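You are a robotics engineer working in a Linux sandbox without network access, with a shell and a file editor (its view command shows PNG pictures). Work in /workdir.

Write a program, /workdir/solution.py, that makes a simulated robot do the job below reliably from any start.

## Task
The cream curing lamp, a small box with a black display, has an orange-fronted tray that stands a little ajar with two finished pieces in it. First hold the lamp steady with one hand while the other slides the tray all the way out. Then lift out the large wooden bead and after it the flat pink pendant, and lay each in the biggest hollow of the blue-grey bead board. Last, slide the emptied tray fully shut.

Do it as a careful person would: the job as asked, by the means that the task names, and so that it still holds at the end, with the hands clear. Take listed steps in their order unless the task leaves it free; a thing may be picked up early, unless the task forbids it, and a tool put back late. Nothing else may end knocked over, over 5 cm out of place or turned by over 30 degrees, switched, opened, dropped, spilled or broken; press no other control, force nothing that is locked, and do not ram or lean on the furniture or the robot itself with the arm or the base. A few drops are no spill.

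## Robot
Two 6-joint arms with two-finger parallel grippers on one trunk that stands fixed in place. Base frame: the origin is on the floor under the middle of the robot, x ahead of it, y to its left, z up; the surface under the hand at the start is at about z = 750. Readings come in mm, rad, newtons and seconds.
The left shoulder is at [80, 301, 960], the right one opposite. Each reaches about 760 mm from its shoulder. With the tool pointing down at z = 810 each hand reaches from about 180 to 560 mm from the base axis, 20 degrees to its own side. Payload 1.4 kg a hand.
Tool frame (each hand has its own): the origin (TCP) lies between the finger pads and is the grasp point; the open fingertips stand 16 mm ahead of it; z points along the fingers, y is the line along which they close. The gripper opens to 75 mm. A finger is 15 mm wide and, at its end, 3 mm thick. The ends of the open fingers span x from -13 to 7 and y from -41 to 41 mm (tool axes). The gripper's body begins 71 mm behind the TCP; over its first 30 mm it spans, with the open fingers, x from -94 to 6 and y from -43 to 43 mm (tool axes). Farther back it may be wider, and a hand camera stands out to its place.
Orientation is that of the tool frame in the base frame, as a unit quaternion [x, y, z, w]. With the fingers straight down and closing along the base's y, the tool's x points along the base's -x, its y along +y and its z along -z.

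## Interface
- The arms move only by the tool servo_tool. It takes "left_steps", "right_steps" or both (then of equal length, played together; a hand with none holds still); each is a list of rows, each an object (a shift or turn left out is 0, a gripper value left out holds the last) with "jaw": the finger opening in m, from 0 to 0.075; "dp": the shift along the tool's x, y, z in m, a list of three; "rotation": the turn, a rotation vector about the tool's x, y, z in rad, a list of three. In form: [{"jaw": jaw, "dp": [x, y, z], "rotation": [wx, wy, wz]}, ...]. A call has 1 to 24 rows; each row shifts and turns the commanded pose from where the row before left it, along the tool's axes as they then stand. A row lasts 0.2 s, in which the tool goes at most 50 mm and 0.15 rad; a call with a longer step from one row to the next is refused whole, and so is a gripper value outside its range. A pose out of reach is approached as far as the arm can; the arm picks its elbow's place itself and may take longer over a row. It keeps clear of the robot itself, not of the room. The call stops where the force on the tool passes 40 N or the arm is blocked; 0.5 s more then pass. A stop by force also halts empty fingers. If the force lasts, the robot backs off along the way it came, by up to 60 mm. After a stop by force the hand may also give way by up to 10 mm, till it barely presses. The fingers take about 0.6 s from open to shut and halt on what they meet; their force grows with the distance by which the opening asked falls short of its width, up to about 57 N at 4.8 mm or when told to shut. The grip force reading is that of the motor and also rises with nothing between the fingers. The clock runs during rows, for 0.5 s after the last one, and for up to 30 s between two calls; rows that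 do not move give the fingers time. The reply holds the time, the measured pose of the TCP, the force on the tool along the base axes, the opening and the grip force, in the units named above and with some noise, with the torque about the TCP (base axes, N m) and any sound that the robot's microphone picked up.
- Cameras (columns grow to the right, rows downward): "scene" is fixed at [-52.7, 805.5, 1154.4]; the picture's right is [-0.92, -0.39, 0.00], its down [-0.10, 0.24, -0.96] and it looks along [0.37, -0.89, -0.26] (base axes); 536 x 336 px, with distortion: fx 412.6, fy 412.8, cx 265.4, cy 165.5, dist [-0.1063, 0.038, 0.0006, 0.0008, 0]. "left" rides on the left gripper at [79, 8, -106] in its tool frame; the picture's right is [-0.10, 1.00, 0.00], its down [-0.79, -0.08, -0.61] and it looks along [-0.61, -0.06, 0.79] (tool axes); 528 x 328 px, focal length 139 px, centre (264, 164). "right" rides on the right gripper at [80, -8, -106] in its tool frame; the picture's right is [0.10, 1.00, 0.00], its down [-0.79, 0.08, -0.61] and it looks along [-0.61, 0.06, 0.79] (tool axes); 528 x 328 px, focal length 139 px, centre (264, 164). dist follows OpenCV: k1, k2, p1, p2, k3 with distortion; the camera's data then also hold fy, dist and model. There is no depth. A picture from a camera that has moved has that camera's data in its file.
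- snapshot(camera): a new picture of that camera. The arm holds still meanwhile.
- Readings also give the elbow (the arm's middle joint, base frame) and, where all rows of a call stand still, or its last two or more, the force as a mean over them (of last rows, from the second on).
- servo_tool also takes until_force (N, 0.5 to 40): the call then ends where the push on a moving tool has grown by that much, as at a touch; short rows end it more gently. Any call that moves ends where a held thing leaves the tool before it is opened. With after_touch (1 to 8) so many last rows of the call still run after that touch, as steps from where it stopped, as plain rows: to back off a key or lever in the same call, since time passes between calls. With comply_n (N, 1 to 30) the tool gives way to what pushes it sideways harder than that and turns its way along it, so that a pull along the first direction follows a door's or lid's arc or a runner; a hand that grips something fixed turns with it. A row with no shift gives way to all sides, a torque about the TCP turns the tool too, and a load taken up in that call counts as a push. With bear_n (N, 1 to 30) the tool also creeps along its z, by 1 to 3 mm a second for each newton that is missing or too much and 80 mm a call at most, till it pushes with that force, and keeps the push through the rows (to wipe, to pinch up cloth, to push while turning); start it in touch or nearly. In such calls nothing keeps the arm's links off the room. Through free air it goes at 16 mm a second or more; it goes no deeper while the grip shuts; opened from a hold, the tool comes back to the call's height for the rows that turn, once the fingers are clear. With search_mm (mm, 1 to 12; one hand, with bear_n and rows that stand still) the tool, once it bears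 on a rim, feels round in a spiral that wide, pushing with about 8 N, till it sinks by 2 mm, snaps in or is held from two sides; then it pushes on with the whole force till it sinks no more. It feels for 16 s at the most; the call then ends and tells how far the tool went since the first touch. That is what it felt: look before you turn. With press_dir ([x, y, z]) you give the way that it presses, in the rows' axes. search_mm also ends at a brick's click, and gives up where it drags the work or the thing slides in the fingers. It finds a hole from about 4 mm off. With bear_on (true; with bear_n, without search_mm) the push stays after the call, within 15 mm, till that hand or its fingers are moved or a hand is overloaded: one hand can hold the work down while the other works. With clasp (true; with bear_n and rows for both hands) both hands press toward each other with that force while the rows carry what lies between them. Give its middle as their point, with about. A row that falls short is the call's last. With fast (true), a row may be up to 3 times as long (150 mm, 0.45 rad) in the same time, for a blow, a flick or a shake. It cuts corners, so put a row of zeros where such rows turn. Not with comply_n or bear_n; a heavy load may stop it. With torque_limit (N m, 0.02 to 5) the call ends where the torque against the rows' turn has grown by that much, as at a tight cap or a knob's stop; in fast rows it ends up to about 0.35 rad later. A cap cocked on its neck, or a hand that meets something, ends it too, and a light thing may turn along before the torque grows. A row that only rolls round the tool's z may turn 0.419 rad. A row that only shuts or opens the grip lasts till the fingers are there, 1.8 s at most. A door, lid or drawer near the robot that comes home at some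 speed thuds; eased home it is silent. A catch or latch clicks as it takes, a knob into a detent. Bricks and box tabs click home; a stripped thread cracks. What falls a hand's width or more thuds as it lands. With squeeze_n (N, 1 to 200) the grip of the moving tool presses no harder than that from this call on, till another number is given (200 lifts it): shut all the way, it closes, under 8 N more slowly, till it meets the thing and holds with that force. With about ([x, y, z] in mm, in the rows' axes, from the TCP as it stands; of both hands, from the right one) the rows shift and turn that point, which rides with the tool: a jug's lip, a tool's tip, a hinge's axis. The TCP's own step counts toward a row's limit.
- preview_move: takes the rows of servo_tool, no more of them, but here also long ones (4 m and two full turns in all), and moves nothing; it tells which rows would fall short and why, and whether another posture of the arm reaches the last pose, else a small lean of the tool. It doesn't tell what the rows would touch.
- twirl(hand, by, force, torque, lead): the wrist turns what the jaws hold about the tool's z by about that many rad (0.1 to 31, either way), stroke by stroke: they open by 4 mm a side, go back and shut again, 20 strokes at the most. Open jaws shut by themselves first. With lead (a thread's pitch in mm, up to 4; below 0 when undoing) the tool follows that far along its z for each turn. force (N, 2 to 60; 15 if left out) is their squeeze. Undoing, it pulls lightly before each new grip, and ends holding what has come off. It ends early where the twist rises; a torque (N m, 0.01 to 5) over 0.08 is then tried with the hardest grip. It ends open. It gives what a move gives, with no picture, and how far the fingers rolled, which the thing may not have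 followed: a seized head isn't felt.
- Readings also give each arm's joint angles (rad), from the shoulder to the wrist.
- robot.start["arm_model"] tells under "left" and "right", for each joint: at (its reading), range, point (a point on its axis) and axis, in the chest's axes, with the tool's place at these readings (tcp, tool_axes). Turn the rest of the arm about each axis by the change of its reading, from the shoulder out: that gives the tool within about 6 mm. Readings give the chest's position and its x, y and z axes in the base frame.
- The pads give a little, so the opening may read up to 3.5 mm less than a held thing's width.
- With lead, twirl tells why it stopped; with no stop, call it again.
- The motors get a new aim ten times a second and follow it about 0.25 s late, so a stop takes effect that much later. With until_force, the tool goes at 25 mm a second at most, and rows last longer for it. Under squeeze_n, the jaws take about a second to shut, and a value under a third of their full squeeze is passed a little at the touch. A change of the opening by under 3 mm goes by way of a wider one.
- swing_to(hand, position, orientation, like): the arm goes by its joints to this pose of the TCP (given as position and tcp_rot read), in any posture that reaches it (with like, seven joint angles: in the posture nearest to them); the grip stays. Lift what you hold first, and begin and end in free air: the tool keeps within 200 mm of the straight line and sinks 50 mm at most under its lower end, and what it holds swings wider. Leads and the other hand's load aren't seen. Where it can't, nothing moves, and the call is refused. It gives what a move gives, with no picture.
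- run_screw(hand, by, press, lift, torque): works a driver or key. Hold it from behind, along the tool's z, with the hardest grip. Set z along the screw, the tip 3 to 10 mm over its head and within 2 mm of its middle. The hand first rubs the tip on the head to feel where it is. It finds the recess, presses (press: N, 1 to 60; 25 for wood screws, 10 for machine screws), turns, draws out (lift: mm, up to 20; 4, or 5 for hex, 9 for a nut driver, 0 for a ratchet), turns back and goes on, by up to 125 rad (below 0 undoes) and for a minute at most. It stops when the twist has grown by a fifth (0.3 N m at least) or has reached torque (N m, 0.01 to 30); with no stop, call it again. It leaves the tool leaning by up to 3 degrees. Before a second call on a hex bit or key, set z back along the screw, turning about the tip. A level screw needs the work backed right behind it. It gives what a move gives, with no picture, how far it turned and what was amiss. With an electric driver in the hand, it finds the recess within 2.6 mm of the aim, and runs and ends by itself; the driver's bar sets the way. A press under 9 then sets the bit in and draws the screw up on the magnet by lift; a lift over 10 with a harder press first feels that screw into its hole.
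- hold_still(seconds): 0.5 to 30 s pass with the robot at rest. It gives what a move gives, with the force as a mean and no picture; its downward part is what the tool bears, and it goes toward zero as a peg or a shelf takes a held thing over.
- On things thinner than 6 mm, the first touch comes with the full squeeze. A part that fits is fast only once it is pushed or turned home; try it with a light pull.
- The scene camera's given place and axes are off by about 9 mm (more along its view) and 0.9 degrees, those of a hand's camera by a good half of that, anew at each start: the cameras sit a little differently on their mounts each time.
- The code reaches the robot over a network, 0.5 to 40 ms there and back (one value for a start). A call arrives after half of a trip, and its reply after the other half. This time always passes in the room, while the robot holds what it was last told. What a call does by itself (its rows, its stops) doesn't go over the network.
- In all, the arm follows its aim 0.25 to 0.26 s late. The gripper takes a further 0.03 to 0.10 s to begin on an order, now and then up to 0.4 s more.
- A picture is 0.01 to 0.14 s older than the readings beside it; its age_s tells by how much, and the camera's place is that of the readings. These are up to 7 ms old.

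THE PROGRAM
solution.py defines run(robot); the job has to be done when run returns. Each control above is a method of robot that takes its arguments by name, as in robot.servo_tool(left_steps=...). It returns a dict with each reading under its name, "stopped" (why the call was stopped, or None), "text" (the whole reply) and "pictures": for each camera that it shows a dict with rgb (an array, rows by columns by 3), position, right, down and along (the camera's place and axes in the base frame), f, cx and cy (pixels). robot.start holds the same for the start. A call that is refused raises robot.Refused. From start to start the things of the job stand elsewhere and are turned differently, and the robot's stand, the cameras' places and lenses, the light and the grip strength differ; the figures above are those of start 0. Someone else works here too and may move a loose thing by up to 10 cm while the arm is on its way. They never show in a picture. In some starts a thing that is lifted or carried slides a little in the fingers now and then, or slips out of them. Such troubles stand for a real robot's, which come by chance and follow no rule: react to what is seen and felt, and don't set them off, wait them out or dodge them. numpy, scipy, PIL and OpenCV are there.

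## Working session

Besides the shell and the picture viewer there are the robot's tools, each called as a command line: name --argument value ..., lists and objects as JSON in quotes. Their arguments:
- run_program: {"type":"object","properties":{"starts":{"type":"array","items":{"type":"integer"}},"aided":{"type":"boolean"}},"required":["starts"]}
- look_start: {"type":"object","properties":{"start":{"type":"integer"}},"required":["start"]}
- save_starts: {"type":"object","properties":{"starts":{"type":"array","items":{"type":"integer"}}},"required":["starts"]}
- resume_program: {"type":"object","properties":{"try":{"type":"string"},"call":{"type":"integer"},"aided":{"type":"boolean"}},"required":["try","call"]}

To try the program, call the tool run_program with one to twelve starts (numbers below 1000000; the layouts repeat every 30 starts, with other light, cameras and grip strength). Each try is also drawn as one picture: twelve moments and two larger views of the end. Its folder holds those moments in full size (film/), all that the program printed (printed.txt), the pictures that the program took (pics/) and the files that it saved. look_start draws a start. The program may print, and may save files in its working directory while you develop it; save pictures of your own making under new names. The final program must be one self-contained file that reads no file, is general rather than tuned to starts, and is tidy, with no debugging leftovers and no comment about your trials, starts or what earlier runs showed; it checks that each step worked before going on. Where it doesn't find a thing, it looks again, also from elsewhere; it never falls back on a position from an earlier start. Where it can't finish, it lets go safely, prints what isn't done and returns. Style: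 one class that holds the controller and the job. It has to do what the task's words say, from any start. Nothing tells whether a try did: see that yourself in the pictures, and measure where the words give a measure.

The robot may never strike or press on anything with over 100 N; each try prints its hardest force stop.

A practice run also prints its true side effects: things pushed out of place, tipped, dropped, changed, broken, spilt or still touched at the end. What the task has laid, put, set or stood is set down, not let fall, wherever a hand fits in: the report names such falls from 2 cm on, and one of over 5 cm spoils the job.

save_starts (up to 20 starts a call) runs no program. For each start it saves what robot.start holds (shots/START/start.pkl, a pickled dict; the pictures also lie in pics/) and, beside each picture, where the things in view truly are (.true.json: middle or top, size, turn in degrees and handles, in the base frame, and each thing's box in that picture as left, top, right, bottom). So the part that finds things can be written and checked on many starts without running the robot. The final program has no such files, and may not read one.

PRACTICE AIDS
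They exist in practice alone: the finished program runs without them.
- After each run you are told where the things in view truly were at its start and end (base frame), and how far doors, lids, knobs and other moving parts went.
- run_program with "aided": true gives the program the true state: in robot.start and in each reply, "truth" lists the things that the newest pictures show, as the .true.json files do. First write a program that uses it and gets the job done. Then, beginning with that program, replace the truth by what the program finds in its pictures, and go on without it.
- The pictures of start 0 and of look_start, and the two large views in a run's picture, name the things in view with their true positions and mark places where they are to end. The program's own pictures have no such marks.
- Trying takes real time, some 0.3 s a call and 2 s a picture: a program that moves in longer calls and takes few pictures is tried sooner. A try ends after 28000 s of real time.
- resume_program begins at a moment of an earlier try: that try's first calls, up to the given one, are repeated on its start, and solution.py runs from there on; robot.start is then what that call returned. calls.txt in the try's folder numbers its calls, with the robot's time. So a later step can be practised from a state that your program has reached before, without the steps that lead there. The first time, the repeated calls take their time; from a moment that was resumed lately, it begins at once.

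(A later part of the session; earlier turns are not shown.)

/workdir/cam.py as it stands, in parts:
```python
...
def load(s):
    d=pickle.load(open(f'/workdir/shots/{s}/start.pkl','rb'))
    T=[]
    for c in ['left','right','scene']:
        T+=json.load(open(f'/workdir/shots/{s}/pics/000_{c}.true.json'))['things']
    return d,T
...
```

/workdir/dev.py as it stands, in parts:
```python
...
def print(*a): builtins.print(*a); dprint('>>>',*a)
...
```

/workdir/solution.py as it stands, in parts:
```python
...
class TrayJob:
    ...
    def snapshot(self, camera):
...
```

```bash
cd /workdir && cat src/g_piece.py; cat t20.py; sed -n 120,150p runs/030_start27/calls.txt 2>/dev/null | cut -c1-200; ls runs | tail -20
```

```text
    # ------------------------------------------------------------ the pieces

    def in_tray(self):
        return resting("tray", "lamp", 0, -10 - self.travel, TRAY_FLOOR)

    def see_other(self, view, name):
        """Keep track of the piece that is not the named one, which may have shifted on what it lies on."""
        for other in set(PIECES) - {name}:
            last = self.pieces.get(other, self.in_tray())
            place = self.see_piece(view, other, self.where(last), 90)
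            if place and place.on == last.on:
                self.pieces[other] = place

    def look_for(self, name, around, distance, radius, eyes):
        """Look at a place from a new side; where the piece lies if it shows within the radius, else None."""
        view = self.look_at(self.free_hands(), [self.where(around) + [0, 0, 4]], distance, eyes)
        eyes.append(self.eye(view)[:3, 3])
        for thing in ("lamp", "board"):
            self.observe(view, thing, search=thing == around.thing)
        self.see_other(view, name)
        place = self.see_piece(view, name, self.where(around), radius)
        if place and place.on == "table":
            place.room = self.table_room(view, self.where(place), 150, PIECES[name].width + 3)
        return place

    def find_piece(self, name):
        """Look for a piece where it was last, then in the tray and the hollow, then farther and farther round."""
        last, eyes = self.pieces.get(name, self.in_tray()), []
        place = self.look_for(name, last, 200, 70, eyes)
        x, y, _ = self.where(last)
        rings = [(x + out * np.cos(angle), y + out * np.sin(angle)) for out in (150, 320) for angle in np.arange(6) * 60 * DEG]
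        for around in [last, self.in_tray(), resting("big hollow", "board", 0, 45, HOLLOW_FLOOR)] + [
                resting("table", "table", x, y, 0) for x, y in rings if 150 < x < 750 and abs(y) < 650]:
            if place is None:
                glimpse = self.look_for(name, around, 270, 200, eyes)
                place = glimpse and self.look_for(name, glimpse, 200, 25, [])
        if place is None:
            raise RuntimeError(f"the {name} was not found")
        self.pieces[name] = place
        return place

    def grasp(self, place, yaw, lean, lift=0.0):
        """The tool with its fingertips on either side of a place, so far above what the piece rests on."""
        x, y, z = self.where(place)
        return tool_pose(x, y, z + TIP_RADIUS + lift, yaw, lean)

    def finger_room(self, name, place, points):
        """Least distance of finger points from all that stands higher than a place."""
        gaps = [np.full(points.shape[:-2], 99.0)]
        if place.on != "lamp top":
            gaps += self.lamp_gap(points, 0, self.travel)
        if place.on == "tray":
            there = local(self.frame("lamp"), points)
            inside = -box_distance(there, slid(block(PAN_FLOOR, -99, 99), self.travel))
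            gaps.append(np.maximum(inside, there[..., 2] - PAN[1, 2]).min(-1))
        if place.on in ("big hollow", "small hollow", "table"):
            there = local(self.frame("board"), points)
            inside = [-box_distance(there, block(area, -99, 99)) for area in [BIG_HOLLOW, *SMALL_HOLLOWS]]
            gaps.append(np.max([box_distance(there, block(BOARD, 0, BOARD_TOP)), *inside], 0).min(-1))
        for other in set(self.pieces) - {name}:
            centre = self.where(self.pieces[other]) + [0, 0, 4]
            gaps.append(np.linalg.norm(points - centre, axis=-1).min(-1) - PIECES[other].width / 2)
        return np.min(gaps, 0)

    def grasps(self, hand, name, places):
        """The ways for a hand to have a piece between its fingers at the places: the best heading for each lean."""
        found = []
        for place in places:
            point = self.where(place)
            x, y = point[:2] - self.arms[hand].base
            turns = np.arange(-110, 111, 10)[:, None] * DEG
            yaws = np.arctan2(y, x) + turns
            goal = self.grasp(place, yaws, LEANS)
            cost = np.maximum(self.strain(hand, goal, self.travel), self.strain(hand, raised(goal)))
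            cost += 1.5 * LEANS ** 2 + 0.2 * turns ** 2
            fingers = carry(goal, finger_points(PIECES[name].width + 16).reshape(-1, 3))
            cost += 0.35 * crowding(np.maximum(self.finger_room(name, place, fingers), -1), 8)
            if place.room:
                cost += 0.3 * crowding(np.maximum(place.room(fingers), fingers[..., 2] - TABLE - 55).min(-1), 25)
            for above in (raised(goal), pose(z=30) @ goal):
                cost += 0.7 * self.hidden(point + [0, 0, 4], (above @ self.mounts[hand])[..., :3, 3])
            if place.loop is not None:
                loop = self.frame(place.thing)[:3, :2] @ [np.cos(place.loop), np.sin(place.loop)]
                cost += 35 * np.maximum(np.abs(goal[..., :3, 1] @ loop) - 0.7, 0) ** 2
            for closing in self.failed_grasps:
                cost += 1.5 * (goal[..., :3, 1] @ closing) ** 12
            found += [SimpleNamespace(cost=cost[k, j], hand=hand, place=place, yaw=yaws[k, 0], lean=LEANS[j])
                      for j, k in enumerate(cost.argmin(0))]
        return found

    def is_free(self, name, place, room):
        """Whether the other piece is at least that far from a place."""
        return all(np.linalg.norm(self.where(place) - self.where(self.pieces[other])) > room for other in set(self.pieces) - {name})

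    def hollow_places(self, name):
        """Places on the big hollow's floor that leave room for, or are clear of, the other piece."""
        spots = [(-30, 44), (-20, 44), (20, 44), (30, 44), (-38, 32), (38, 56), (38, 32), (-38, 56)]
        places = [resting("big hollow", "board", x, y, HOLLOW_FLOOR) for x, y in spots]
        return [place for place in places if self.is_free(name, place, 35)][:4]

    def relay_places(self):
        """Bare spots of the table that both hands reach."""
        middle = np.array([420.0, 0.0, TABLE])
        view = self.look_at(self.free_hands(), [middle], 330)
        self.observe(view, "lamp", search=False)
        table_room = self.table_room(view, middle, 300)
        points = middle + np.mgrid[-170:171:10, -170:171:10, 0:1].reshape(3, -1).T
        room = table_room(points)
        for thing, box in (("lamp", LAMP_BODY + [[0, -25 - self.travel, 0], [0, 0, 0]]), ("board", block(BOARD, 0, BOARD_TOP))):
            room = np.minimum(room, box_distance(local(self.frame(thing), points), box))
        reach = np.max([np.linalg.norm(points[:, :2] - arm.base, axis=1) for arm in self.arms.values()], 0)
        score = np.where(room > 32, np.minimum(room, 70) - 0.3 * np.maximum(reach, 490), -np.inf)
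        places = []
        while len(places) < 5 and np.isfinite(score.max()):
            best = points[score.argmax()]
            places.append(resting("table", "table", *best[:2], 0))
            places[-1].room = table_room
            score[np.linalg.norm(points - best, axis=1) < 45] = -np.inf
        return places

    def pair(self, picks, lays):
        """The cheapest pick and lay that one hand can join without tilting the piece much; its cost is infinite if none can."""
        pairs = [SimpleNamespace(cost=pick.cost + lay.cost + 12 * (pick.lean - lay.lean) ** 2, pick=pick, lay=lay)
                 for pick in picks for lay in lays
                 if pick.hand == lay.hand and abs(pick.lean - lay.lean) < 0.35 and max(pick.cost, lay.cost) < COST_LIMIT]
        return min(pairs, key=lambda pair: pair.cost, default=SimpleNamespace(cost=np.inf, pick=None, lay=None))

    def plan_carry(self, name):
        """How to pick a piece up, and the spot of the table for a change of hands if no hand reaches both ends well."""
        picks = [pick for hand in HANDS for pick in self.grasps(hand, name, [self.pieces[name]])]
        lays = [lay for hand in HANDS for lay in self.grasps(hand, name, self.hollow_places(name))]
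        direct = self.pair(picks, lays)
        plans = [(direct.cost, direct.pick, [])]
        if direct.pick is None or direct.pick.cost > COST_LIMIT / 2 and self.pieces[name].on == "tray":
            layer = min(lays, key=lambda lay: lay.cost).hand
            for spot in self.relay_places():
                first = self.pair(picks, self.grasps(OTHER[layer], name, [spot]))
                second = self.pair(self.grasps(layer, name, [spot]), lays)
                room = spot.room(self.where(spot)[None])[0]
                plans.append((first.cost + second.cost + 0.6 * crowding(room, 70), first.pick, [spot]))
                self.say('relay', spot.at, room, first.cost, second.cost)  #DEV
        cost, pick, relay = min(plans, key=lambda plan: plan[0])
        if np.isinf(cost):
            raise RuntimeError(f"no hand can bring the {name} to the hollow")
        self.say('carry', pick.hand, cost, pick.cost, pick.lean, relay and relay[0].at)  #DEV
        return pick, relay

    def aim_anew(self, name, pick):
        """Correct a pick by a new picture of the hand's own camera; true if that shows the piece."""
        view, before = self.snapshot(pick.hand), self.where(pick.place)
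        if pick.place.thing != "table":
            self.observe(view, pick.place.thing, search=False)
        eye, plane = self.eye(view), pose(*before) @ pose(z=PIECES[name].middle)
        sight = (plane[:3, 3] - eye[:3, 3]) / np.linalg.norm(plane[:3, 3] - eye[:3, 3])
        place = self.see_piece(view, name, before, 24)
        colour, valid, _ = plan_view(view, np.linalg.solve(eye, plane), PIECES[name].radius, 1.5, view.channels[name])
        hidden = self.hidden(plane[:3, 3], eye[:3, 3]) or self.veiled(view, name, pick.place)
        if place is None and (hidden or np.mean((colour > 0.15) | ~valid) > 0.3):
            return False
        if place is None or np.linalg.norm(self.where(place) - before) > 14:
            raise RuntimeError(f"the {name} is no longer where it was")
        # A flat view tells less of the distance along it.
        along = sight * [1, 1, 0] / np.hypot(*sight[:2])
        doubt = max(1 - 2 * sight[2] ** 2, 0) * along * ((self.where(place) - before) @ along)
        place.at -= doubt @ self.frame(place.thing)[:3, :3]
        place.room = pick.place.room
        self.pieces[name] = pick.place = place
        return True

    def lower(self, hand, goal, lift):
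        """Come down in shrinking steps to so far above a goal, and rest there without pressing."""
        self.move(hand, pose(z=lift + 6) @ goal, 4)
        for _ in range(3):
            if -self.miss(hand, goal)[2] > lift + 1.0:
                self.move(hand, pose(z=lift) @ goal, 1.5)
                self.note2('lower', hand, goal)  #DEV
        self.relax(hand)

    def pick_up(self, name):
        pick, relay = self.plan_carry(name)
        hand, piece = pick.hand, PIECES[name]
        self.failed_grasps = self.failed_grasps[-3:] + [self.grasp(pick.place, pick.yaw, pick.lean)[:3, 1]]
        self.park(OTHER[hand])
        self.go(hand, raised(self.grasp(pick.place, pick.yaw, pick.lean)), jaw=75)
        if not self.aim_anew(name, pick) and pick.place.thing != "table":
            self.stays(pick.place.thing, hand)
        if pick.place.on == "tray":
            self.steady_lamp(OTHER[hand], [self.grasp(pick.place, pick.yaw, pick.lean)])
        self.move(hand, self.grasp(pick.place, pick.yaw, pick.lean, 36), 12, jaw=piece.width + 16)
        self.aim_anew(name, pick)
        self.move(hand, self.grasp(pick.place, pick.yaw, pick.lean, 20), 6, tolerance=2)
        goal = self.grasp(pick.place, pick.yaw, pick.lean)
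        self.lower(hand, goal, piece.lift)
        self.note2('pick', hand, goal)  #DEV
        self.laid.discard(name)
        self.grip(hand, 0, squeeze_n=SQUEEZE)
        self.note2('gripped', hand, goal)  #DEV
        if not 0.55 * piece.width < self.jaws[hand] < piece.width + 8:
            self.grip(hand, piece.width + 16)
            raise RuntimeError(f"the fingers missed the {name}")
        self.failed_grasps = []
        self.held = SimpleNamespace(name=name, hand=hand, lean=pick.lean, cost=0.0, elsewhere=relay or [pick.place],
                                    lift=np.clip(-self.miss(hand, goal)[2], 0, 6))
        self.move(hand, self.grasp(pick.place, pick.yaw, pick.lean, 20), 5)
        self.rise(hand)
        self.check_hold()
        self.park(OTHER[hand])

    def check_hold(self):
        """If the fingers have shut on nothing, note that the piece has fallen from where the hand is."""
        held = self.held
        if held and self.jaws[held.hand] < 0.4 * PIECES[held.name].width:
            x, y, _ = carry(self.tool(held.hand), TIP)
            self.pieces[held.name] = self.resting_place([x, y, TABLE + 999], [x, y, TABLE], held.name)
            self.held = None
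            raise RuntimeError(f"the {held.name} slipped out of the fingers")

    def lay_down(self, places):
        """Set the held piece down at one of the places; false if the hand reaches none of them."""
        name, hand = self.held.name, self.held.hand
        lay = self.pair([self.held], self.grasps(hand, name, places)).lay
        if lay is None:
            return False
        self.park(OTHER[hand])
        self.go(hand, raised(self.grasp(lay.place, lay.yaw, lay.lean)))
        if lay.place.thing != "table":
            self.stays(lay.place.thing, hand)
        self.move(hand, self.grasp(lay.place, lay.yaw, lay.lean, 36), 12)
        view = self.snapshot(hand)
        if lay.place.thing != "table" and not self.observe(view, lay.place.thing, search=False):
            self.stays(lay.place.thing, hand)
        self.see_other(view, name)
        if not self.is_free(name, lay.place, 28):
            raise RuntimeError(f"the place for the {name} is taken")
        self.move(hand, self.grasp(lay.place, lay.yaw, lay.lean, 20), 6, tolerance=2.5)
        goal = self.grasp(lay.place, lay.yaw, lay.lean)
        self.lower(hand, goal, self.held.lift)
        self.note2('lay', hand, goal)  #DEV
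        self.check_hold()
        if -self.miss(hand, goal)[2] > self.held.lift + 7:
            raise RuntimeError(f"the {name} has come down on something")
        self.grip(hand, PIECES[name].width + 12)
        self.pieces[name], self.held = lay.place, None
        self.laid.add(name)
        self.move(hand, pose(z=20) @ goal, 6)
        self.rise(hand)
        return True

    def bring(self, name):
        """Take a piece toward the big hollow unless it has been laid there and is seen there; true in that case."""
        if self.held is None:
            place = self.find_piece(name)
            if name in self.laid and place.on == "big hollow" and within(BIG_FLOOR, *place.at[:2], -4):
                return True
            self.pick_up(name)
        else:
            self.see_other(self.inspect("board"), name)
        if not self.lay_down(self.hollow_places(name)) and not self.lay_down(self.held.elsewhere):
            raise RuntimeError(f"there is nowhere to set the {name} down")
        return False

    # ------------------------------------------------------------ the job

    def recover(self):
        """After a trouble, let the arms come to rest and lift both hands clear."""
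        self.call("hold_still", seconds=1.5)
        for action in (self.check_hold, *(lambda hand=hand: self.rise(hand) for hand in HANDS)):
            self.attempt(action)

    def attempt(self, action, *arguments):
        """The action's result, or None after a trouble, which is told."""
        try:
            return action(*arguments)
        except (RuntimeError, self.robot.Refused) as trouble:
            print(f"Trouble: {trouble}.")
            return None

    def achieve(self, tries, step, *arguments):
        """Repeat a step, which looks first and acts if it must, till it finds its aim met."""
        for _ in range(tries):
            met = self.attempt(step, *arguments)
            if met:
                return True
            if met is None:
                self.recover()
            if self.jammed:
                break
        return False

    def run(self):
        steps = [("find the lamp and the board", 2, self.find_things), ("slide the tray out", 6, self.open_tray),
                 ("lay the bead in the big hollow", 12, self.bring, "bead"),
                 ("lay the pendant in the big hollow", 12, self.bring, "pendant"), ("shut the tray", 6, self.shut_tray),
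                 *((f"see that the {name} still lies in the big hollow", 6, self.bring, name) for name in PIECES)]
        while steps and self.achieve(*steps[0][1:]):
            steps.pop(0)
        if self.held:
            self.attempt(self.lay_down, self.held.elsewhere)
        for hand in HANDS:
            self.attempt(self.park, hand)
        print("Not done: " + "; ".join(step[0] for step in steps) + "." if steps else "The job is done.")
import pickle,sys
for run in sys.argv[1:]:
  log=pickle.load(open(f'runs/{run}/log.pkl','rb')); t=0; last=None; print(run)
  for i,(n,k,r) in enumerate(log):
    t=r.get('time_s',t)
    if r.get('pictures'):
        T={t['name']:t for t in r.get('truth',[]) or []}
        o=[(n[-5:],T[n]['centre'],T[n].get('yaw')) for n in ('uv resin lamp','uv resin lamp plug','uv resin lamp cord') if n in T]
        if o!=last and len(o)>1: print(i,round(t),list(r['pictures']),*o)
        last=o
120 225.0 s servo_tool
121 227.1 s hold_still
122 227.1 s snapshot
123 231.1 s servo_tool
124 231.1 s snapshot
125 236.8 s servo_tool
126 240.6 s servo_tool
127 240.6 s snapshot
128 246.1 s servo_tool
129 247.3 s servo_tool
130 248.0 s servo_tool
131 250.3 s servo_tool
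132 250.4 s snapshot
133 251.7 s servo_tool
134 253.0 s servo_tool
135 255.0 s servo_tool
136 260.3 s servo_tool
137 261.8 s servo_tool
138 263.4 s servo_tool
139 264.9 s servo_tool
140 267.0 s servo_tool
141 269.2 s servo_tool
142 274.5 s servo_tool
143 278.3 s servo_tool
144 281.2 s servo_tool
145 283.2 s hold_still
146 283.2 s snapshot
147 288.5 s servo_tool
148 290.6 s servo_tool
149 290.7 s snapshot
150 292.3 s servo_tool
024_start21
025_start21
026_start14
027_start14
028_start14
029_start12
029_start14
029_start2
029_start21
029_start25
029_start28
029_start29
030_start0
030_start14
030_start20
030_start21
030_start25
030_start27
030_start28
030_start5
```

```bash
cd /workdir && python3 t20.py 030_start27 030_start14 029_start14 | cut -c1-260; cat runs/030_start27/printed.txt; ls runs/030_start27 runs/030_start27/film
```

```text
030_start27
0 0 ['scene', 'right', 'left'] (' lamp', [322.0, -11.0, 790.0], 153.0) (' plug', [281.0, -137.0, 771.0], -134.0) (' cord', [303.0, -133.0, 770.0], None)
114 150 ['right'] (' lamp', [322.0, -11.0, 790.0], 153.0) (' plug', [281.0, -137.0, 771.0], -134.0)
121 157 ['left'] (' lamp', [322.0, -11.0, 790.0], 153.0) (' cord', [303.0, -133.0, 770.0], None)
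129 170 ['right'] (' lamp', [322.0, -11.0, 790.0], 153.0) (' plug', [281.0, -137.0, 771.0], -134.0) (' cord', [303.0, -133.0, 770.0], None)
184 227 ['left'] (' lamp', [322.0, -11.0, 790.0], 153.0) (' plug', [281.0, -137.0, 771.0], -134.0) (' cord', [303.0, -133.0, 770.0], None)
191 241 ['right'] (' lamp', [322.0, -11.0, 790.0], 153.0) (' plug', [281.0, -137.0, 771.0], -134.0) (' cord', [303.0, -133.0, 770.0], None)
215 283 ['left'] (' lamp', [322.0, -11.0, 790.0], 153.0) (' plug', [282.0, -100.0, 774.0], 137.0) (' cord', [303.0, -136.0, 763.0], None)
030_start14
16 16 ['right'] (' lamp', [535.0, 115.0, 790.0], -59.0) (' plug', [632.0, 141.0, 771.0], -138.0) (' cord', [619.0, 152.0, 769.0], None)
36 52 ['right'] (' lamp', [536.0, 115.0, 790.0], -59.0) (' plug', [632.0, 141.0, 771.0], -138.0) (' cord', [619.0, 152.0, 769.0], None)
132 179 ['left'] (' lamp', [536.0, 115.0, 790.0], -59.0) (' plug', [632.0, 141.0, 771.0], -138.0) (' cord', [619.0, 152.0, 769.0], None)
204 267 ['left'] (' lamp', [536.0, 115.0, 790.0], -59.0) (' plug', [632.0, 141.0, 771.0], -138.0) (' cord', [619.0, 152.0, 769.0], None)
209 278 ['right'] (' lamp', [536.0, 115.0, 790.0], -59.0) (' plug', [632.0, 141.0, 771.0], -138.0)
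236 329 ['left'] (' lamp', [536.0, 115.0, 790.0], -59.0) (' plug', [639.0, 148.0, 771.0], -168.0) (' cord', [631.0, 157.0, 763.0], None)
029_start14
14 12 ['right'] (' lamp', [535.0, 115.0, 790.0], -59.0) (' plug', [632.0, 141.0, 771.0], -138.0) (' cord', [619.0, 152.0, 769.0], None)
32 44 ['right'] (' lamp', [536.0, 115.0, 790.0], -59.0) (' plug', [632.0, 141.0, 771.0], -138.0) (' cord', [619.0, 152.0, 769.0], None)
117 154 ['left'] (' lamp', [536.0, 115.0, 790.0], -59.0) (' plug', [632.0, 141.0, 771.0], -138.0) (' cord', [619.0, 152.0, 769.0], None)
191 245 ['left'] (' lamp', [536.0, 115.0, 790.0], -59.0) (' plug', [632.0, 141.0, 771.0], -138.0) (' cord', [619.0, 152.0, 769.0], None)
196 257 ['right'] (' lamp', [536.0, 115.0, 790.0], -59.0) (' plug', [632.0, 141.0, 771.0], -138.0)
199 262 ['left'] (' lamp', [536.0, 115.0, 790.0], -59.0) (' plug', [632.0, 141.0, 771.0], -138.0) (' cord', [619.0, 152.0, 769.0], None)
The job is done.
runs/030_start27:
calls.txt
dev.txt
film
film.png
log.pkl
moves.pkl
pics
printed.txt
solution.py

runs/030_start27/film:
00_0s.png
01_20s.png
02_43s.png
03_63s.png
04_79s.png
05_97s.png
06_121s.png
07_145s.png
08_172s.png
09_207s.png
10_250s.png
11_294s.png
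```

```bash
cd /workdir && python3 - <<'E'
import pickle,numpy as np
np.set_printoptions(suppress=True,precision=1,linewidth=200)
log=pickle.load(open('runs/030_start27/log.pkl','rb'))
c=0
for i,(n,k,r) in enumerate(log):
    if n in('servo_tool','snapshot','hold_still','swing_to'):
        c+=1
        if 124<=c<=146 or 20<=c<=40:
            s=''
            for h in('left','right'):
                if h+'_steps' in k:
                    st=k[h+'_steps']; s+=f"{h} n={len(st)} sum={np.sum([x.get('dp',[0,0,0]) for x in st],0)*1000} pos={r[h+'_position']} F={r[h+'_contact_force']}"
            print(c,i,n,k.get('camera',''),round(r['time_s'],1),s)
E
cat t51.py; cat runs/030_start27/dev.txt | grep -v " see " | cut -c1-200
```

```text
20 31 servo_tool  49.2 right n=3 sum=[-0.1  7.1 18.4] pos=[287.3, -43.2, 865.1] F=[0.2, -0.5, 2.2]
21 32 servo_tool  51.7 right n=10 sum=[-1.5  5.  26.7] pos=[287.0, -43.4, 848.0] F=[-1.9, 0.0, 12.9]
22 34 servo_tool  55.7 left n=17 sum=[ -94.  -389.9  142.1] pos=[363.1, 76.2, 873.3] F=[-2.5, 1.9, 0.0]
"""crops round a lamp-frame point, using the filter's own camera estimate: run:idx,idx ... (point from first truth of plug)"""
from offline import *
ims=[]
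for spec in sys.argv[1:]:
    run,idx=spec.split(':'); idx=[int(a) for a in idx.split(',')]; P=None
    for J,i,n,k,r,v in entries(run):
        T={t['name']:t for t in J.truth or []}
        if P is None and 'uv resin lamp plug' in T and 'uv resin lamp' in T: P=local(true_frames(J.truth)['lamp'],T['uv resin lamp plug']['centre'])
        if i-1 in idx:
            c=local(J.eye(v),carry(J.frame('lamp'),P)); u=project(v.picture,c); h=max(int(v.picture['f']*100/max(c[2],30)),8)
            im=cv2.resize(cv2.getRectSubPix(v.picture['rgb'],(2*h,2*h),tuple(np.clip(u,0,530).tolist())),(300,300),interpolation=cv2.INTER_CUBIC)
            cv2.putText(im,f'{run[-7:]} {i-1} {v.camera}',(4,14),0,.5,(255,0,0),1); ims.append(im)
mont(ims,'/tmp/a.png',5,1)
[23 t28] plan 0.5 left [ 1.7  7.3  3.2 -0.  -0.1 -0. ] [ 8.  44.8 94.7] 0.2
[32 t52] hold right miss(lamp axes) [-0.7  0.1  0.8] F [ 1.9  0.9 12.9] slant 10.1 w 0.0
[41 t60] hook left miss(lamp axes) [ 0.3 -2.1  0. ] F [ 0.6 -0.2  1.2] slant 3.8 w 40.1
[43 t63] under way left miss(lamp axes) [-0.1 -1.8  2. ] F [-4.5  1.5 -1.5] slant 4.2 w 40.1
[46 t68] leaned left miss(lamp axes) [ 0.1  3.3 -0.8] F [0.7 2.  1.7] slant 4.9 w 40.1
[61 t92] piece left pendant tray [  15.4 -114.8   14. ] loop 90.0 err [-1.7 -3.  -1.9] 1 ['0.32 0.00 1.07 1.00 0.01 0.26 0.02', '0.29 0.00 0.97 0.50 0.15 0.49 0.08', '0.27 -0.00 0.97 0.59 0.16 0.49 0.
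[62 t92] piece left bead tray [ -21.9 -117.    14. ] loop None err [-2.8 -6.9 -7.4] 1 ['0.47 -0.01 1.17 1.00 0.00 0.20 0.41', '0.32 0.02 0.99 0.44 0.00 0.49 0.08', '0.31 0.03 0.99 0.53 0.00 0.50 0.06'
[63 t92] carry right 0.7 0.5 0.3 []
[69 t106] piece right bead tray [ -22.6 -118.2   14. ] loop None err [-1.3 -5.4 -7.5] 1 ['0.45 0.10 1.06 0.97 0.00 0.21 0.25', '-0.10 0.16 1.48 1.00 0.00 0.26 0.01']
[70 t106] steady left 55.5 [64.8 23.2 92.7] 0.8
[77 t112] piece right bead tray [ -22.3 -117.3   14. ] loop None err [-2.1 -5.7 -7.5] 1 ['0.40 -0.05 1.03 0.97 0.00 0.19 0.21']
[82 t118] lower right miss(lamp axes) [ 0.2 -1.  -3.1] F [0.3 2.8 0.8] slant 17.2 w 35.5
[84 t119] pick right miss(lamp axes) [ 0.5  0.1 -3.3] F [-0.5 -1.3  0.3] slant 17.2 w 35.5
[86 t121] gripped right miss(lamp axes) [ 0.3 -0.7 -4.3] F [ 0.6  6.2 -0.5] slant 17.2 w 17.8
[96 t133] piece right pendant -- []
[102 t140] lower right miss(lamp axes) [ 2.8  0.3 -6.5] F [-0.4 -0.1  2.3] slant 17.2 w 18.0
[104 t141] lower right miss(lamp axes) [ 2.8  0.3 -5.7] F [ 0.4 -0.3  1.7] slant 17.2 w 18.0
[106 t142] lower right miss(lamp axes) [ 2.2  1.1 -5.1] F [-0.4 -0.5  0.9] slant 17.2 w 18.0
[108 t143] lay right miss(lamp axes) [ 2.2  1.1 -5.1] F [ 1.9 -0.9  1. ] slant 17.2 w 18.0
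[116 t150] piece right pendant -- []
[117 t150] piece right bead big hollow [-23.1  43.8   4. ] loop None err [-10.4  -7.7  -7.5] 1 ['0.43 -0.10 1.15 1.00 0.00 0.20 0.42']
[123 t157] piece left bead -- []
[124 t157] piece left pendant tray [  12.  -113.5   14. ] loop 90.0 err [ 0.6 -4.9 -1.2] 1 ['0.37 0.00 1.07 1.00 0.01 0.28 0.01', '0.30 0.02 0.99 0.62 0.17 0.43 0.05', '0.30 0.01 0.93 0.56 0.09 0.44 0
[125 t157] carry right 1.1 0.8 0.2 []
[130 t170] piece right pendant tray [  15.8 -116.    14. ] loop 310.0 err [-1.8 -1.  -1.2] 1 ['0.29 -0.02 0.99 1.00 0.02 0.24 0.01']
[131 t170] steady left 78.8 [64.7 25.3 92.6] 0.8
[138 t176] piece right pendant tray [  15.6 -116.2   14. ] loop 90.0 err [-1.7 -1.3 -1.2] 1 ['0.33 -0.02 1.05 1.00 0.02 0.26 0.02']
[145 t184] lower right miss(lamp axes) [-0.9 -0.9 -0. ] F [-0.7 -0.3  1.8] slant 11.5 w 43.7
[147 t185] pick right miss(lamp axes) [-0.6 -0.8 -0.5] F [0.3 1.3 0.2] slant 11.5 w 43.7
[149 t187] gripped right miss(lamp axes) [-1.5 -1.1 -1.4] F [-0.2  1.5  1.2] slant 11.5 w 25.7
[159 t200] piece right bead big hollow [-23.6  46.1   4. ] loop None err [ -9.5 -11.   -7.7] 1 ['0.42 -0.10 1.15 1.00 0.00 0.19 0.22', '0.23 -0.10 0.63 0.78 0.00 0.10 0.21', '0.28 -0.00 0.42 0.56 0.00
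[168 t209] lower right miss(lamp axes) [ 0.9 -0.3 -2.3] F [-1.  -0.8  1.6] slant 11.5 w 25.7
[170 t210] lay right miss(lamp axes) [ 0.1  0.5 -2.2] F [3.  0.4 1.1] slant 11.5 w 25.7
[178 t217] piece right bead big hollow [-23.5  45.2   4. ] loop None err [ -9.9 -10.2  -7.7] 1 ['0.43 -0.10 1.13 1.00 0.00 0.20 0.32', '0.41 -0.10 0.51 0.97 0.00 0.24 0.16']
[179 t217] piece right pendant big hollow [19.  45.7  4. ] loop 260.0 err [-11.4 -13.2  -2.1] 1 ['0.33 -0.10 1.14 1.00 0.01 0.26 0.01']
[185 t227] shut plan 0.5 left [-21.2  41.7  -3.1   0.1  -0.3   0.1   0. ]
[185 t227] shut plan 11.8 right [48.  36.  -1.4  0.1 -0.4  0.3 -0.2]
[188 t231] steady right 0.4 [10.3 41.7 94.5] 0.2
[196 t250] hold right miss(lamp axes) [0.7 0.1 1.7] F [ 2.7  1.7 10.1] slant 12.1 w 0.0
[202 t255] front left miss(lamp axes) [-1.3 -0.5  1.5] F [6.7 2.2 1.8] slant 16.6 w 0.0
[206 t263] leaned left miss(lamp axes) [-1.2 -2.5  0.9] F [ 3.4 -2.8  0.6] slant 16.7 w 0.0
[221 t291] piece right pendant big hollow [18.3 43.6  4. ] loop 260.0 err [-10.4 -10.7  -2.2] 1 ['0.35 -0.10 1.06 1.00 0.01 0.28 0.02']
[222 t291] piece right bead big hollow [-23.5  44.3   4. ] loop None err [-9.6 -8.7 -7.8] 1 ['0.44 -0.10 1.15 1.00 0.00 0.22 0.44', '0.10 -0.10 0.48 0.94 0.00 0.13 0.23', '0.10 -0.10 0.33 0.69 0.00 0.
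[227 t292] piece right bead big hollow [-23.5  44.    4. ] loop None err [-9.8 -8.2 -7.8] 1 ['0.41 -0.10 1.13 1.00 0.00 0.19 0.28', '0.23 -0.10 0.47 0.91 0.00 0.17 0.19']
[228 t292] piece right pendant big hollow [18.6 44.   4. ] loop 260.0 err [-10.9 -10.8  -2.2] 1 ['0.34 -0.10 1.14 1.00 0.01 0.27 0.02']
>>> The job is done.Traceback (most recent call last):
  File "<stdin>", line 13, in <module>
KeyError: 'time_s'
```

View /workdir/runs/030_start27/film/09_207s.png

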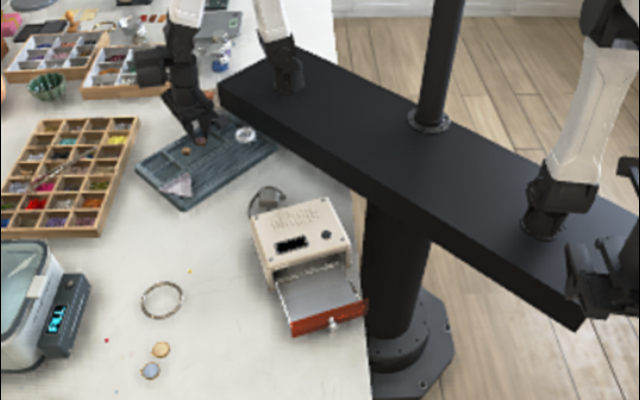

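```bash
cd /workdir && cat > probe1.py <<'E'
import numpy as np
from scipy.spatial.transform import Rotation
np.set_printoptions(suppress=True,precision=1)
def run(robot):
    st={'r':robot.start}
    def show(tag):
        o={}
        for cam in ('scene',):
            r=robot.snapshot(camera=cam)
            for t in r.get('truth',[]) or []:
                if 'resin lamp' in t['name']: o[t['name'][-4:]]=(t['centre'],t.get('yaw'))
        print(tag,round(r['time_s']),'z',r['right_position'][2],'F',st['r']['right_contact_force'],o)
    def down(mm,n=1):
        R=Rotation.from_quat(st['r']['right_tcp_rot']).as_matrix()
        d=R.T@np.array([0,0,-mm/1000/n])
        st['r']=robot.servo_tool(right_steps=[{'dp':d.tolist()}]*n)
    show('start')
    down(18,5); show('touch')
    for i in range(3):
        st['r']=robot.hold_still(seconds=20); show('wait')
    for i in range(6):
        down(2.5,1); show('press')
    for i in range(2):
        st['r']=robot.hold_still(seconds=20); show('wait')
E
cp probe1.py solution.py
```

```text
(no output)
```

resume_program --try "030_start27" --call 130 --aided true

```text
start 27: the program crashed; ended at 248 s after 1 calls; force stops 0; side effects: none; picture: runs/031_start27/film.png
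truly, at the start (base frame, mm): uv resin lamp middle [322.0, -11.0, 790.0], turned 153.0 degrees; uv lamp tray middle [341.0, 27.0, 768.0], slid to 20.0 (shut 0.0, open 95.0); large wooden bead middle [361.0, 17.0, 771.0], turned 153.0 degrees; near bead board big well top [274.0, -395.0, 754.0], turned -180.0 degrees; resin pendant middle [325.0, 29.0, 766.0], turned 153.0 degrees; uv lamp start key middle [300.0, 34.0, 829.0], slid to -0.0 (shut 0.0, open 2.0); uv resin lamp plug middle [281.0, -137.0, 771.0], turned -134.0 degrees; white triangle scoop middle [368.0, -307.0, 770.0], turned 26.0 degrees; uv resin lamp cord middle [303.0, -133.0, 770.0]; near bead board middle [274.0, -350.0, 757.0], turned -180.0 degrees; clear elastic spool middle [175.0, -332.0, 770.0], turned 180.0 degrees; metal bangle middle [555.0, -117.0, 753.0], turned -135.0 degrees; cleaner start key middle [660.0, -224.0, 801.0], slid to -0.0 (shut 0.0, open 2.0); pouch drawstring middle [211.0, -540.0, 753.0]; long steel tweezers middle [530.0, -531.0, 780.0], turned 2.0 degrees; resin pendant middle [613.0, -41.0, 752.0], turned -105.0 degrees
truly, at the end (base frame, mm): uv resin lamp middle [322.0, -11.0, 790.0], turned 153.0 degrees; uv lamp tray middle [376.0, 93.0, 768.0], slid to 95.0 (shut 0.0, open 95.0); large wooden bead middle [297.0, -395.0, 761.0], turned 118.0 degrees; near bead board big well top [274.0, -395.0, 754.0], turned -180.0 degrees; resin pendant middle [256.0, -392.0, 756.0], turned -10.0 degrees; uv lamp start key middle [300.0, 34.0, 829.0], slid to -0.0 (shut 0.0, open 2.0); uv resin lamp plug middle [281.0, -137.0, 771.0], turned -134.0 degrees; uv resin lamp cord middle [303.0, -133.0, 770.0]; white triangle scoop middle [368.0, -307.0, 770.0], turned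 26.0 degrees; resin pendant middle [613.0, -41.0, 752.0], turned -105.0 degrees; metal bangle middle [555.0, -117.0, 753.0], turned -135.0 degrees; resin pendant middle [645.0, -24.0, 752.0], turned -130.0 degrees; clear elastic cord middle [168.0, -309.0, 766.0]; near bead board middle [274.0, -350.0, 757.0], turned -180.0 degrees; clear elastic spool middle [175.0, -332.0, 770.0], turned 180.0 degrees; cleaner start key middle [660.0, -224.0, 801.0], slid to -0.0 (shut 0.0, open 2.0)
truly, parts that move: uv lamp tray slides from 0 (shut) to 95 (open) mm: 20 at the start, 20 to 95 on the way, 95 at the end; uv lamp start key slides from 0 (shut) to 2 (open) mm: -0 at the start, -0 to -0 on the way, -0 at the end; cleaner start key slides from 0 (shut) to 2 (open) mm: -0 at the start, -0 to -0 on the way, -0 at the end; tweezer arm turns from 0 (shut) to 8 (open) degrees: -0 at the start, -0 to -0 on the way, -0 at the end; dial turns from 0 (shut) to 355 (open) degrees: 0 at the start, 0 to 0 on the way, 0 at the end
Traceback (most recent call last):
  File "solution.py", line 17, in run
    show('start')
    ~~~~^^^^^^^^^
  File "solution.py", line 12, in show
    print(tag,round(r['time_s']),'z',r['right_position'][2],'F',st['r']['right_contact_force'],o)
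                    ~^^^^^^^^^^
KeyError: 'time_s'
```

```bash
cd /workdir && sed -i "s/round(r\['time_s'\]),'z',r\['right_position'\]\[2\]/round(st['r']['time_s']),'z',st['r']['right_position'][2]/; s/for cam in ('scene',)/for cam in ('scene','right')/" probe1.py && cp probe1.py solution.py
```

```text
(no output)
```

resume_program --try "030_start27" --call 130 --aided true

```text
start 27: the program ran to its end; ended at 357 s after 38 calls; force stops 0; side effects: uv lamp plug tipped; uv lamp is still touched; picture: runs/032_start27/film.png
truly, at the start (base frame, mm): uv resin lamp middle [322.0, -11.0, 790.0], turned 153.0 degrees; uv lamp tray middle [341.0, 27.0, 768.0], slid to 20.0 (shut 0.0, open 95.0); large wooden bead middle [361.0, 17.0, 771.0], turned 153.0 degrees; near bead board big well top [274.0, -395.0, 754.0], turned -180.0 degrees; resin pendant middle [325.0, 29.0, 766.0], turned 153.0 degrees; uv lamp start key middle [300.0, 34.0, 829.0], slid to -0.0 (shut 0.0, open 2.0); uv resin lamp plug middle [281.0, -137.0, 771.0], turned -134.0 degrees; white triangle scoop middle [368.0, -307.0, 770.0], turned 26.0 degrees; uv resin lamp cord middle [303.0, -133.0, 770.0]; near bead board middle [274.0, -350.0, 757.0], turned -180.0 degrees; clear elastic spool middle [175.0, -332.0, 770.0], turned 180.0 degrees; metal bangle middle [555.0, -117.0, 753.0], turned -135.0 degrees; cleaner start key middle [660.0, -224.0, 801.0], slid to -0.0 (shut 0.0, open 2.0); pouch drawstring middle [211.0, -540.0, 753.0]; long steel tweezers middle [530.0, -531.0, 780.0], turned 2.0 degrees; resin pendant middle [613.0, -41.0, 752.0], turned -105.0 degrees
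truly, at the end (base frame, mm): uv resin lamp middle [322.0, -10.0, 790.0], turned 153.0 degrees; uv lamp tray middle [376.0, 94.0, 768.0], slid to 95.0 (shut 0.0, open 95.0); large wooden bead middle [297.0, -395.0, 761.0], turned 118.0 degrees; near bead board big well top [274.0, -395.0, 754.0], turned -180.0 degrees; resin pendant middle [256.0, -392.0, 756.0], turned -10.0 degrees; uv lamp start key middle [301.0, 35.0, 829.0], slid to -0.0 (shut 0.0, open 2.0); uv resin lamp plug middle [285.0, -100.0, 774.0], turned 136.0 degrees; uv resin lamp cord middle [305.0, -135.0, 763.0]; white triangle scoop middle [368.0, -307.0, 770.0], turned 26.0 degrees; metal bangle middle [555.0, -117.0, 753.0], turned -135.0 degrees; resin pendant middle [613.0, -41.0, 752.0], turned -105.0 degrees; resin pendant middle [645.0, -24.0, 752.0], turned -130.0 degrees; clear elastic cord middle [168.0, -309.0, 766.0]; near bead board middle [274.0, -350.0, 757.0], turned -180.0 degrees; clear elastic spool middle [175.0, -332.0, 770.0], turned 180.0 degrees; cleaner start key middle [660.0, -224.0, 801.0], slid to -0.0 (shut 0.0, open 2.0)
truly, parts that move: uv lamp tray slides from 0 (shut) to 95 (open) mm: 20 at the start, 20 to 95 on the way, 95 at the end; uv lamp start key slides from 0 (shut) to 2 (open) mm: -0 at the start, -0 to -0 on the way, -0 at the end; cleaner start key slides from 0 (shut) to 2 (open) mm: -0 at the start, -0 to -0 on the way, -0 at the end
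start 248 z 864.7 F [0.5, -1.8, 1.9] {'lamp': ([322.0, -11.0, 790.0], 153.0), 'plug': ([281.0, -137.0, 771.0], -134.0), 'cord': ([303.0, -133.0, 770.0], None)}
touch 250 z 848.9 F [0.0, 0.8, 4.4] {'lamp': ([322.0, -11.0, 790.0], 153.0), 'plug': ([281.0, -137.0, 771.0], -134.0), 'cord': ([303.0, -133.0, 770.0], None)}
wait 270 z 848.9 F [0.8, 0.7, 3.9] {'lamp': ([322.0, -11.0, 790.0], 153.0), 'plug': ([281.0, -137.0, 771.0], -134.0), 'cord': ([303.0, -133.0, 770.0], None)}
wait 291 z 848.9 F [-0.7, -1.3, 4.6] {'lamp': ([322.0, -11.0, 790.0], 153.0), 'plug': ([281.0, -137.0, 771.0], -134.0), 'cord': ([303.0, -133.0, 770.0], None)}
wait 311 z 848.9 F [-0.6, 0.1, 3.5] {'lamp': ([322.0, -11.0, 790.0], 153.0), 'plug': ([281.0, -137.0, 771.0], -134.0), 'cord': ([303.0, -133.0, 770.0], None)}
press 312 z 848.7 F [-1.2, -0.3, 4.9] {'lamp': ([322.0, -11.0, 790.0], 153.0), 'plug': ([281.0, -137.0, 771.0], -134.0), 'cord': ([303.0, -133.0, 770.0], None)}
press 313 z 848.6 F [-0.7, -1.2, 7.4] {'lamp': ([322.0, -11.0, 790.0], 153.0), 'plug': ([281.0, -137.0, 771.0], -134.0), 'cord': ([303.0, -133.0, 770.0], None)}
press 314 z 848.1 F [-2.5, -0.6, 9.2] {'lamp': ([322.0, -11.0, 790.0], 153.0), 'plug': ([285.0, -100.0, 774.0], 136.0), 'cord': ([304.0, -135.0, 763.0], None)}
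press 314 z 847.9 F [-3.3, -1.4, 11.2] {'lamp': ([322.0, -11.0, 790.0], 153.0), 'plug': ([285.0, -100.0, 774.0], 136.0), 'cord': ([304.0, -135.0, 763.0], None)}
press 315 z 847.7 F [-2.7, -1.6, 12.2] {'lamp': ([322.0, -11.0, 790.0], 153.0), 'plug': ([285.0, -100.0, 774.0], 136.0), 'cord': ([304.0, -135.0, 763.0], None)}
press 316 z 847.3 F [-4.4, -2.3, 13.6] {'lamp': ([322.0, -11.0, 790.0], 153.0), 'plug': ([285.0, -100.0, 774.0], 136.0), 'cord': ([304.0, -135.0, 763.0], None)}
wait 337 z 847.3 F [-4.6, -2.9, 13.5] {'lamp': ([322.0, -10.0, 790.0], 153.0), 'plug': ([285.0, -100.0, 774.0], 136.0), 'cord': ([304.0, -135.0, 763.0], None)}
wait 357 z 847.2 F [-4.3, -0.8, 13.8] {'lamp': ([322.0, -10.0, 790.0], 153.0), 'plug': ([285.0, -100.0, 774.0], 136.0), 'cord': ([305.0, -135.0, 763.0], None)}
```

```bash
cd /workdir && cat runs/032_start27/printed.txt
```

```text
start 248 z 864.7 F [0.5, -1.8, 1.9] {'lamp': ([322.0, -11.0, 790.0], 153.0), 'plug': ([281.0, -137.0, 771.0], -134.0), 'cord': ([303.0, -133.0, 770.0], None)}
touch 250 z 848.9 F [0.0, 0.8, 4.4] {'lamp': ([322.0, -11.0, 790.0], 153.0), 'plug': ([281.0, -137.0, 771.0], -134.0), 'cord': ([303.0, -133.0, 770.0], None)}
wait 270 z 848.9 F [0.8, 0.7, 3.9] {'lamp': ([322.0, -11.0, 790.0], 153.0), 'plug': ([281.0, -137.0, 771.0], -134.0), 'cord': ([303.0, -133.0, 770.0], None)}
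wait 291 z 848.9 F [-0.7, -1.3, 4.6] {'lamp': ([322.0, -11.0, 790.0], 153.0), 'plug': ([281.0, -137.0, 771.0], -134.0), 'cord': ([303.0, -133.0, 770.0], None)}
wait 311 z 848.9 F [-0.6, 0.1, 3.5] {'lamp': ([322.0, -11.0, 790.0], 153.0), 'plug': ([281.0, -137.0, 771.0], -134.0), 'cord': ([303.0, -133.0, 770.0], None)}
press 312 z 848.7 F [-1.2, -0.3, 4.9] {'lamp': ([322.0, -11.0, 790.0], 153.0), 'plug': ([281.0, -137.0, 771.0], -134.0), 'cord': ([303.0, -133.0, 770.0], None)}
press 313 z 848.6 F [-0.7, -1.2, 7.4] {'lamp': ([322.0, -11.0, 790.0], 153.0), 'plug': ([281.0, -137.0, 771.0], -134.0), 'cord': ([303.0, -133.0, 770.0], None)}
press 314 z 848.1 F [-2.5, -0.6, 9.2] {'lamp': ([322.0, -11.0, 790.0], 153.0), 'plug': ([285.0, -100.0, 774.0], 136.0), 'cord': ([304.0, -135.0, 763.0], None)}
press 314 z 847.9 F [-3.3, -1.4, 11.2] {'lamp': ([322.0, -11.0, 790.0], 153.0), 'plug': ([285.0, -100.0, 774.0], 136.0), 'cord': ([304.0, -135.0, 763.0], None)}
press 315 z 847.7 F [-2.7, -1.6, 12.2] {'lamp': ([322.0, -11.0, 790.0], 153.0), 'plug': ([285.0, -100.0, 774.0], 136.0), 'cord': ([304.0, -135.0, 763.0], None)}
press 316 z 847.3 F [-4.4, -2.3, 13.6] {'lamp': ([322.0, -11.0, 790.0], 153.0), 'plug': ([285.0, -100.0, 774.0], 136.0), 'cord': ([304.0, -135.0, 763.0], None)}
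wait 337 z 847.3 F [-4.6, -2.9, 13.5] {'lamp': ([322.0, -10.0, 790.0], 153.0), 'plug': ([285.0, -100.0, 774.0], 136.0), 'cord': ([304.0, -135.0, 763.0], None)}
wait 357 z 847.2 F [-4.3, -0.8, 13.8] {'lamp': ([322.0, -10.0, 790.0], 153.0), 'plug': ([285.0, -100.0, 774.0], 136.0), 'cord': ([305.0, -135.0, 763.0], None)}
```

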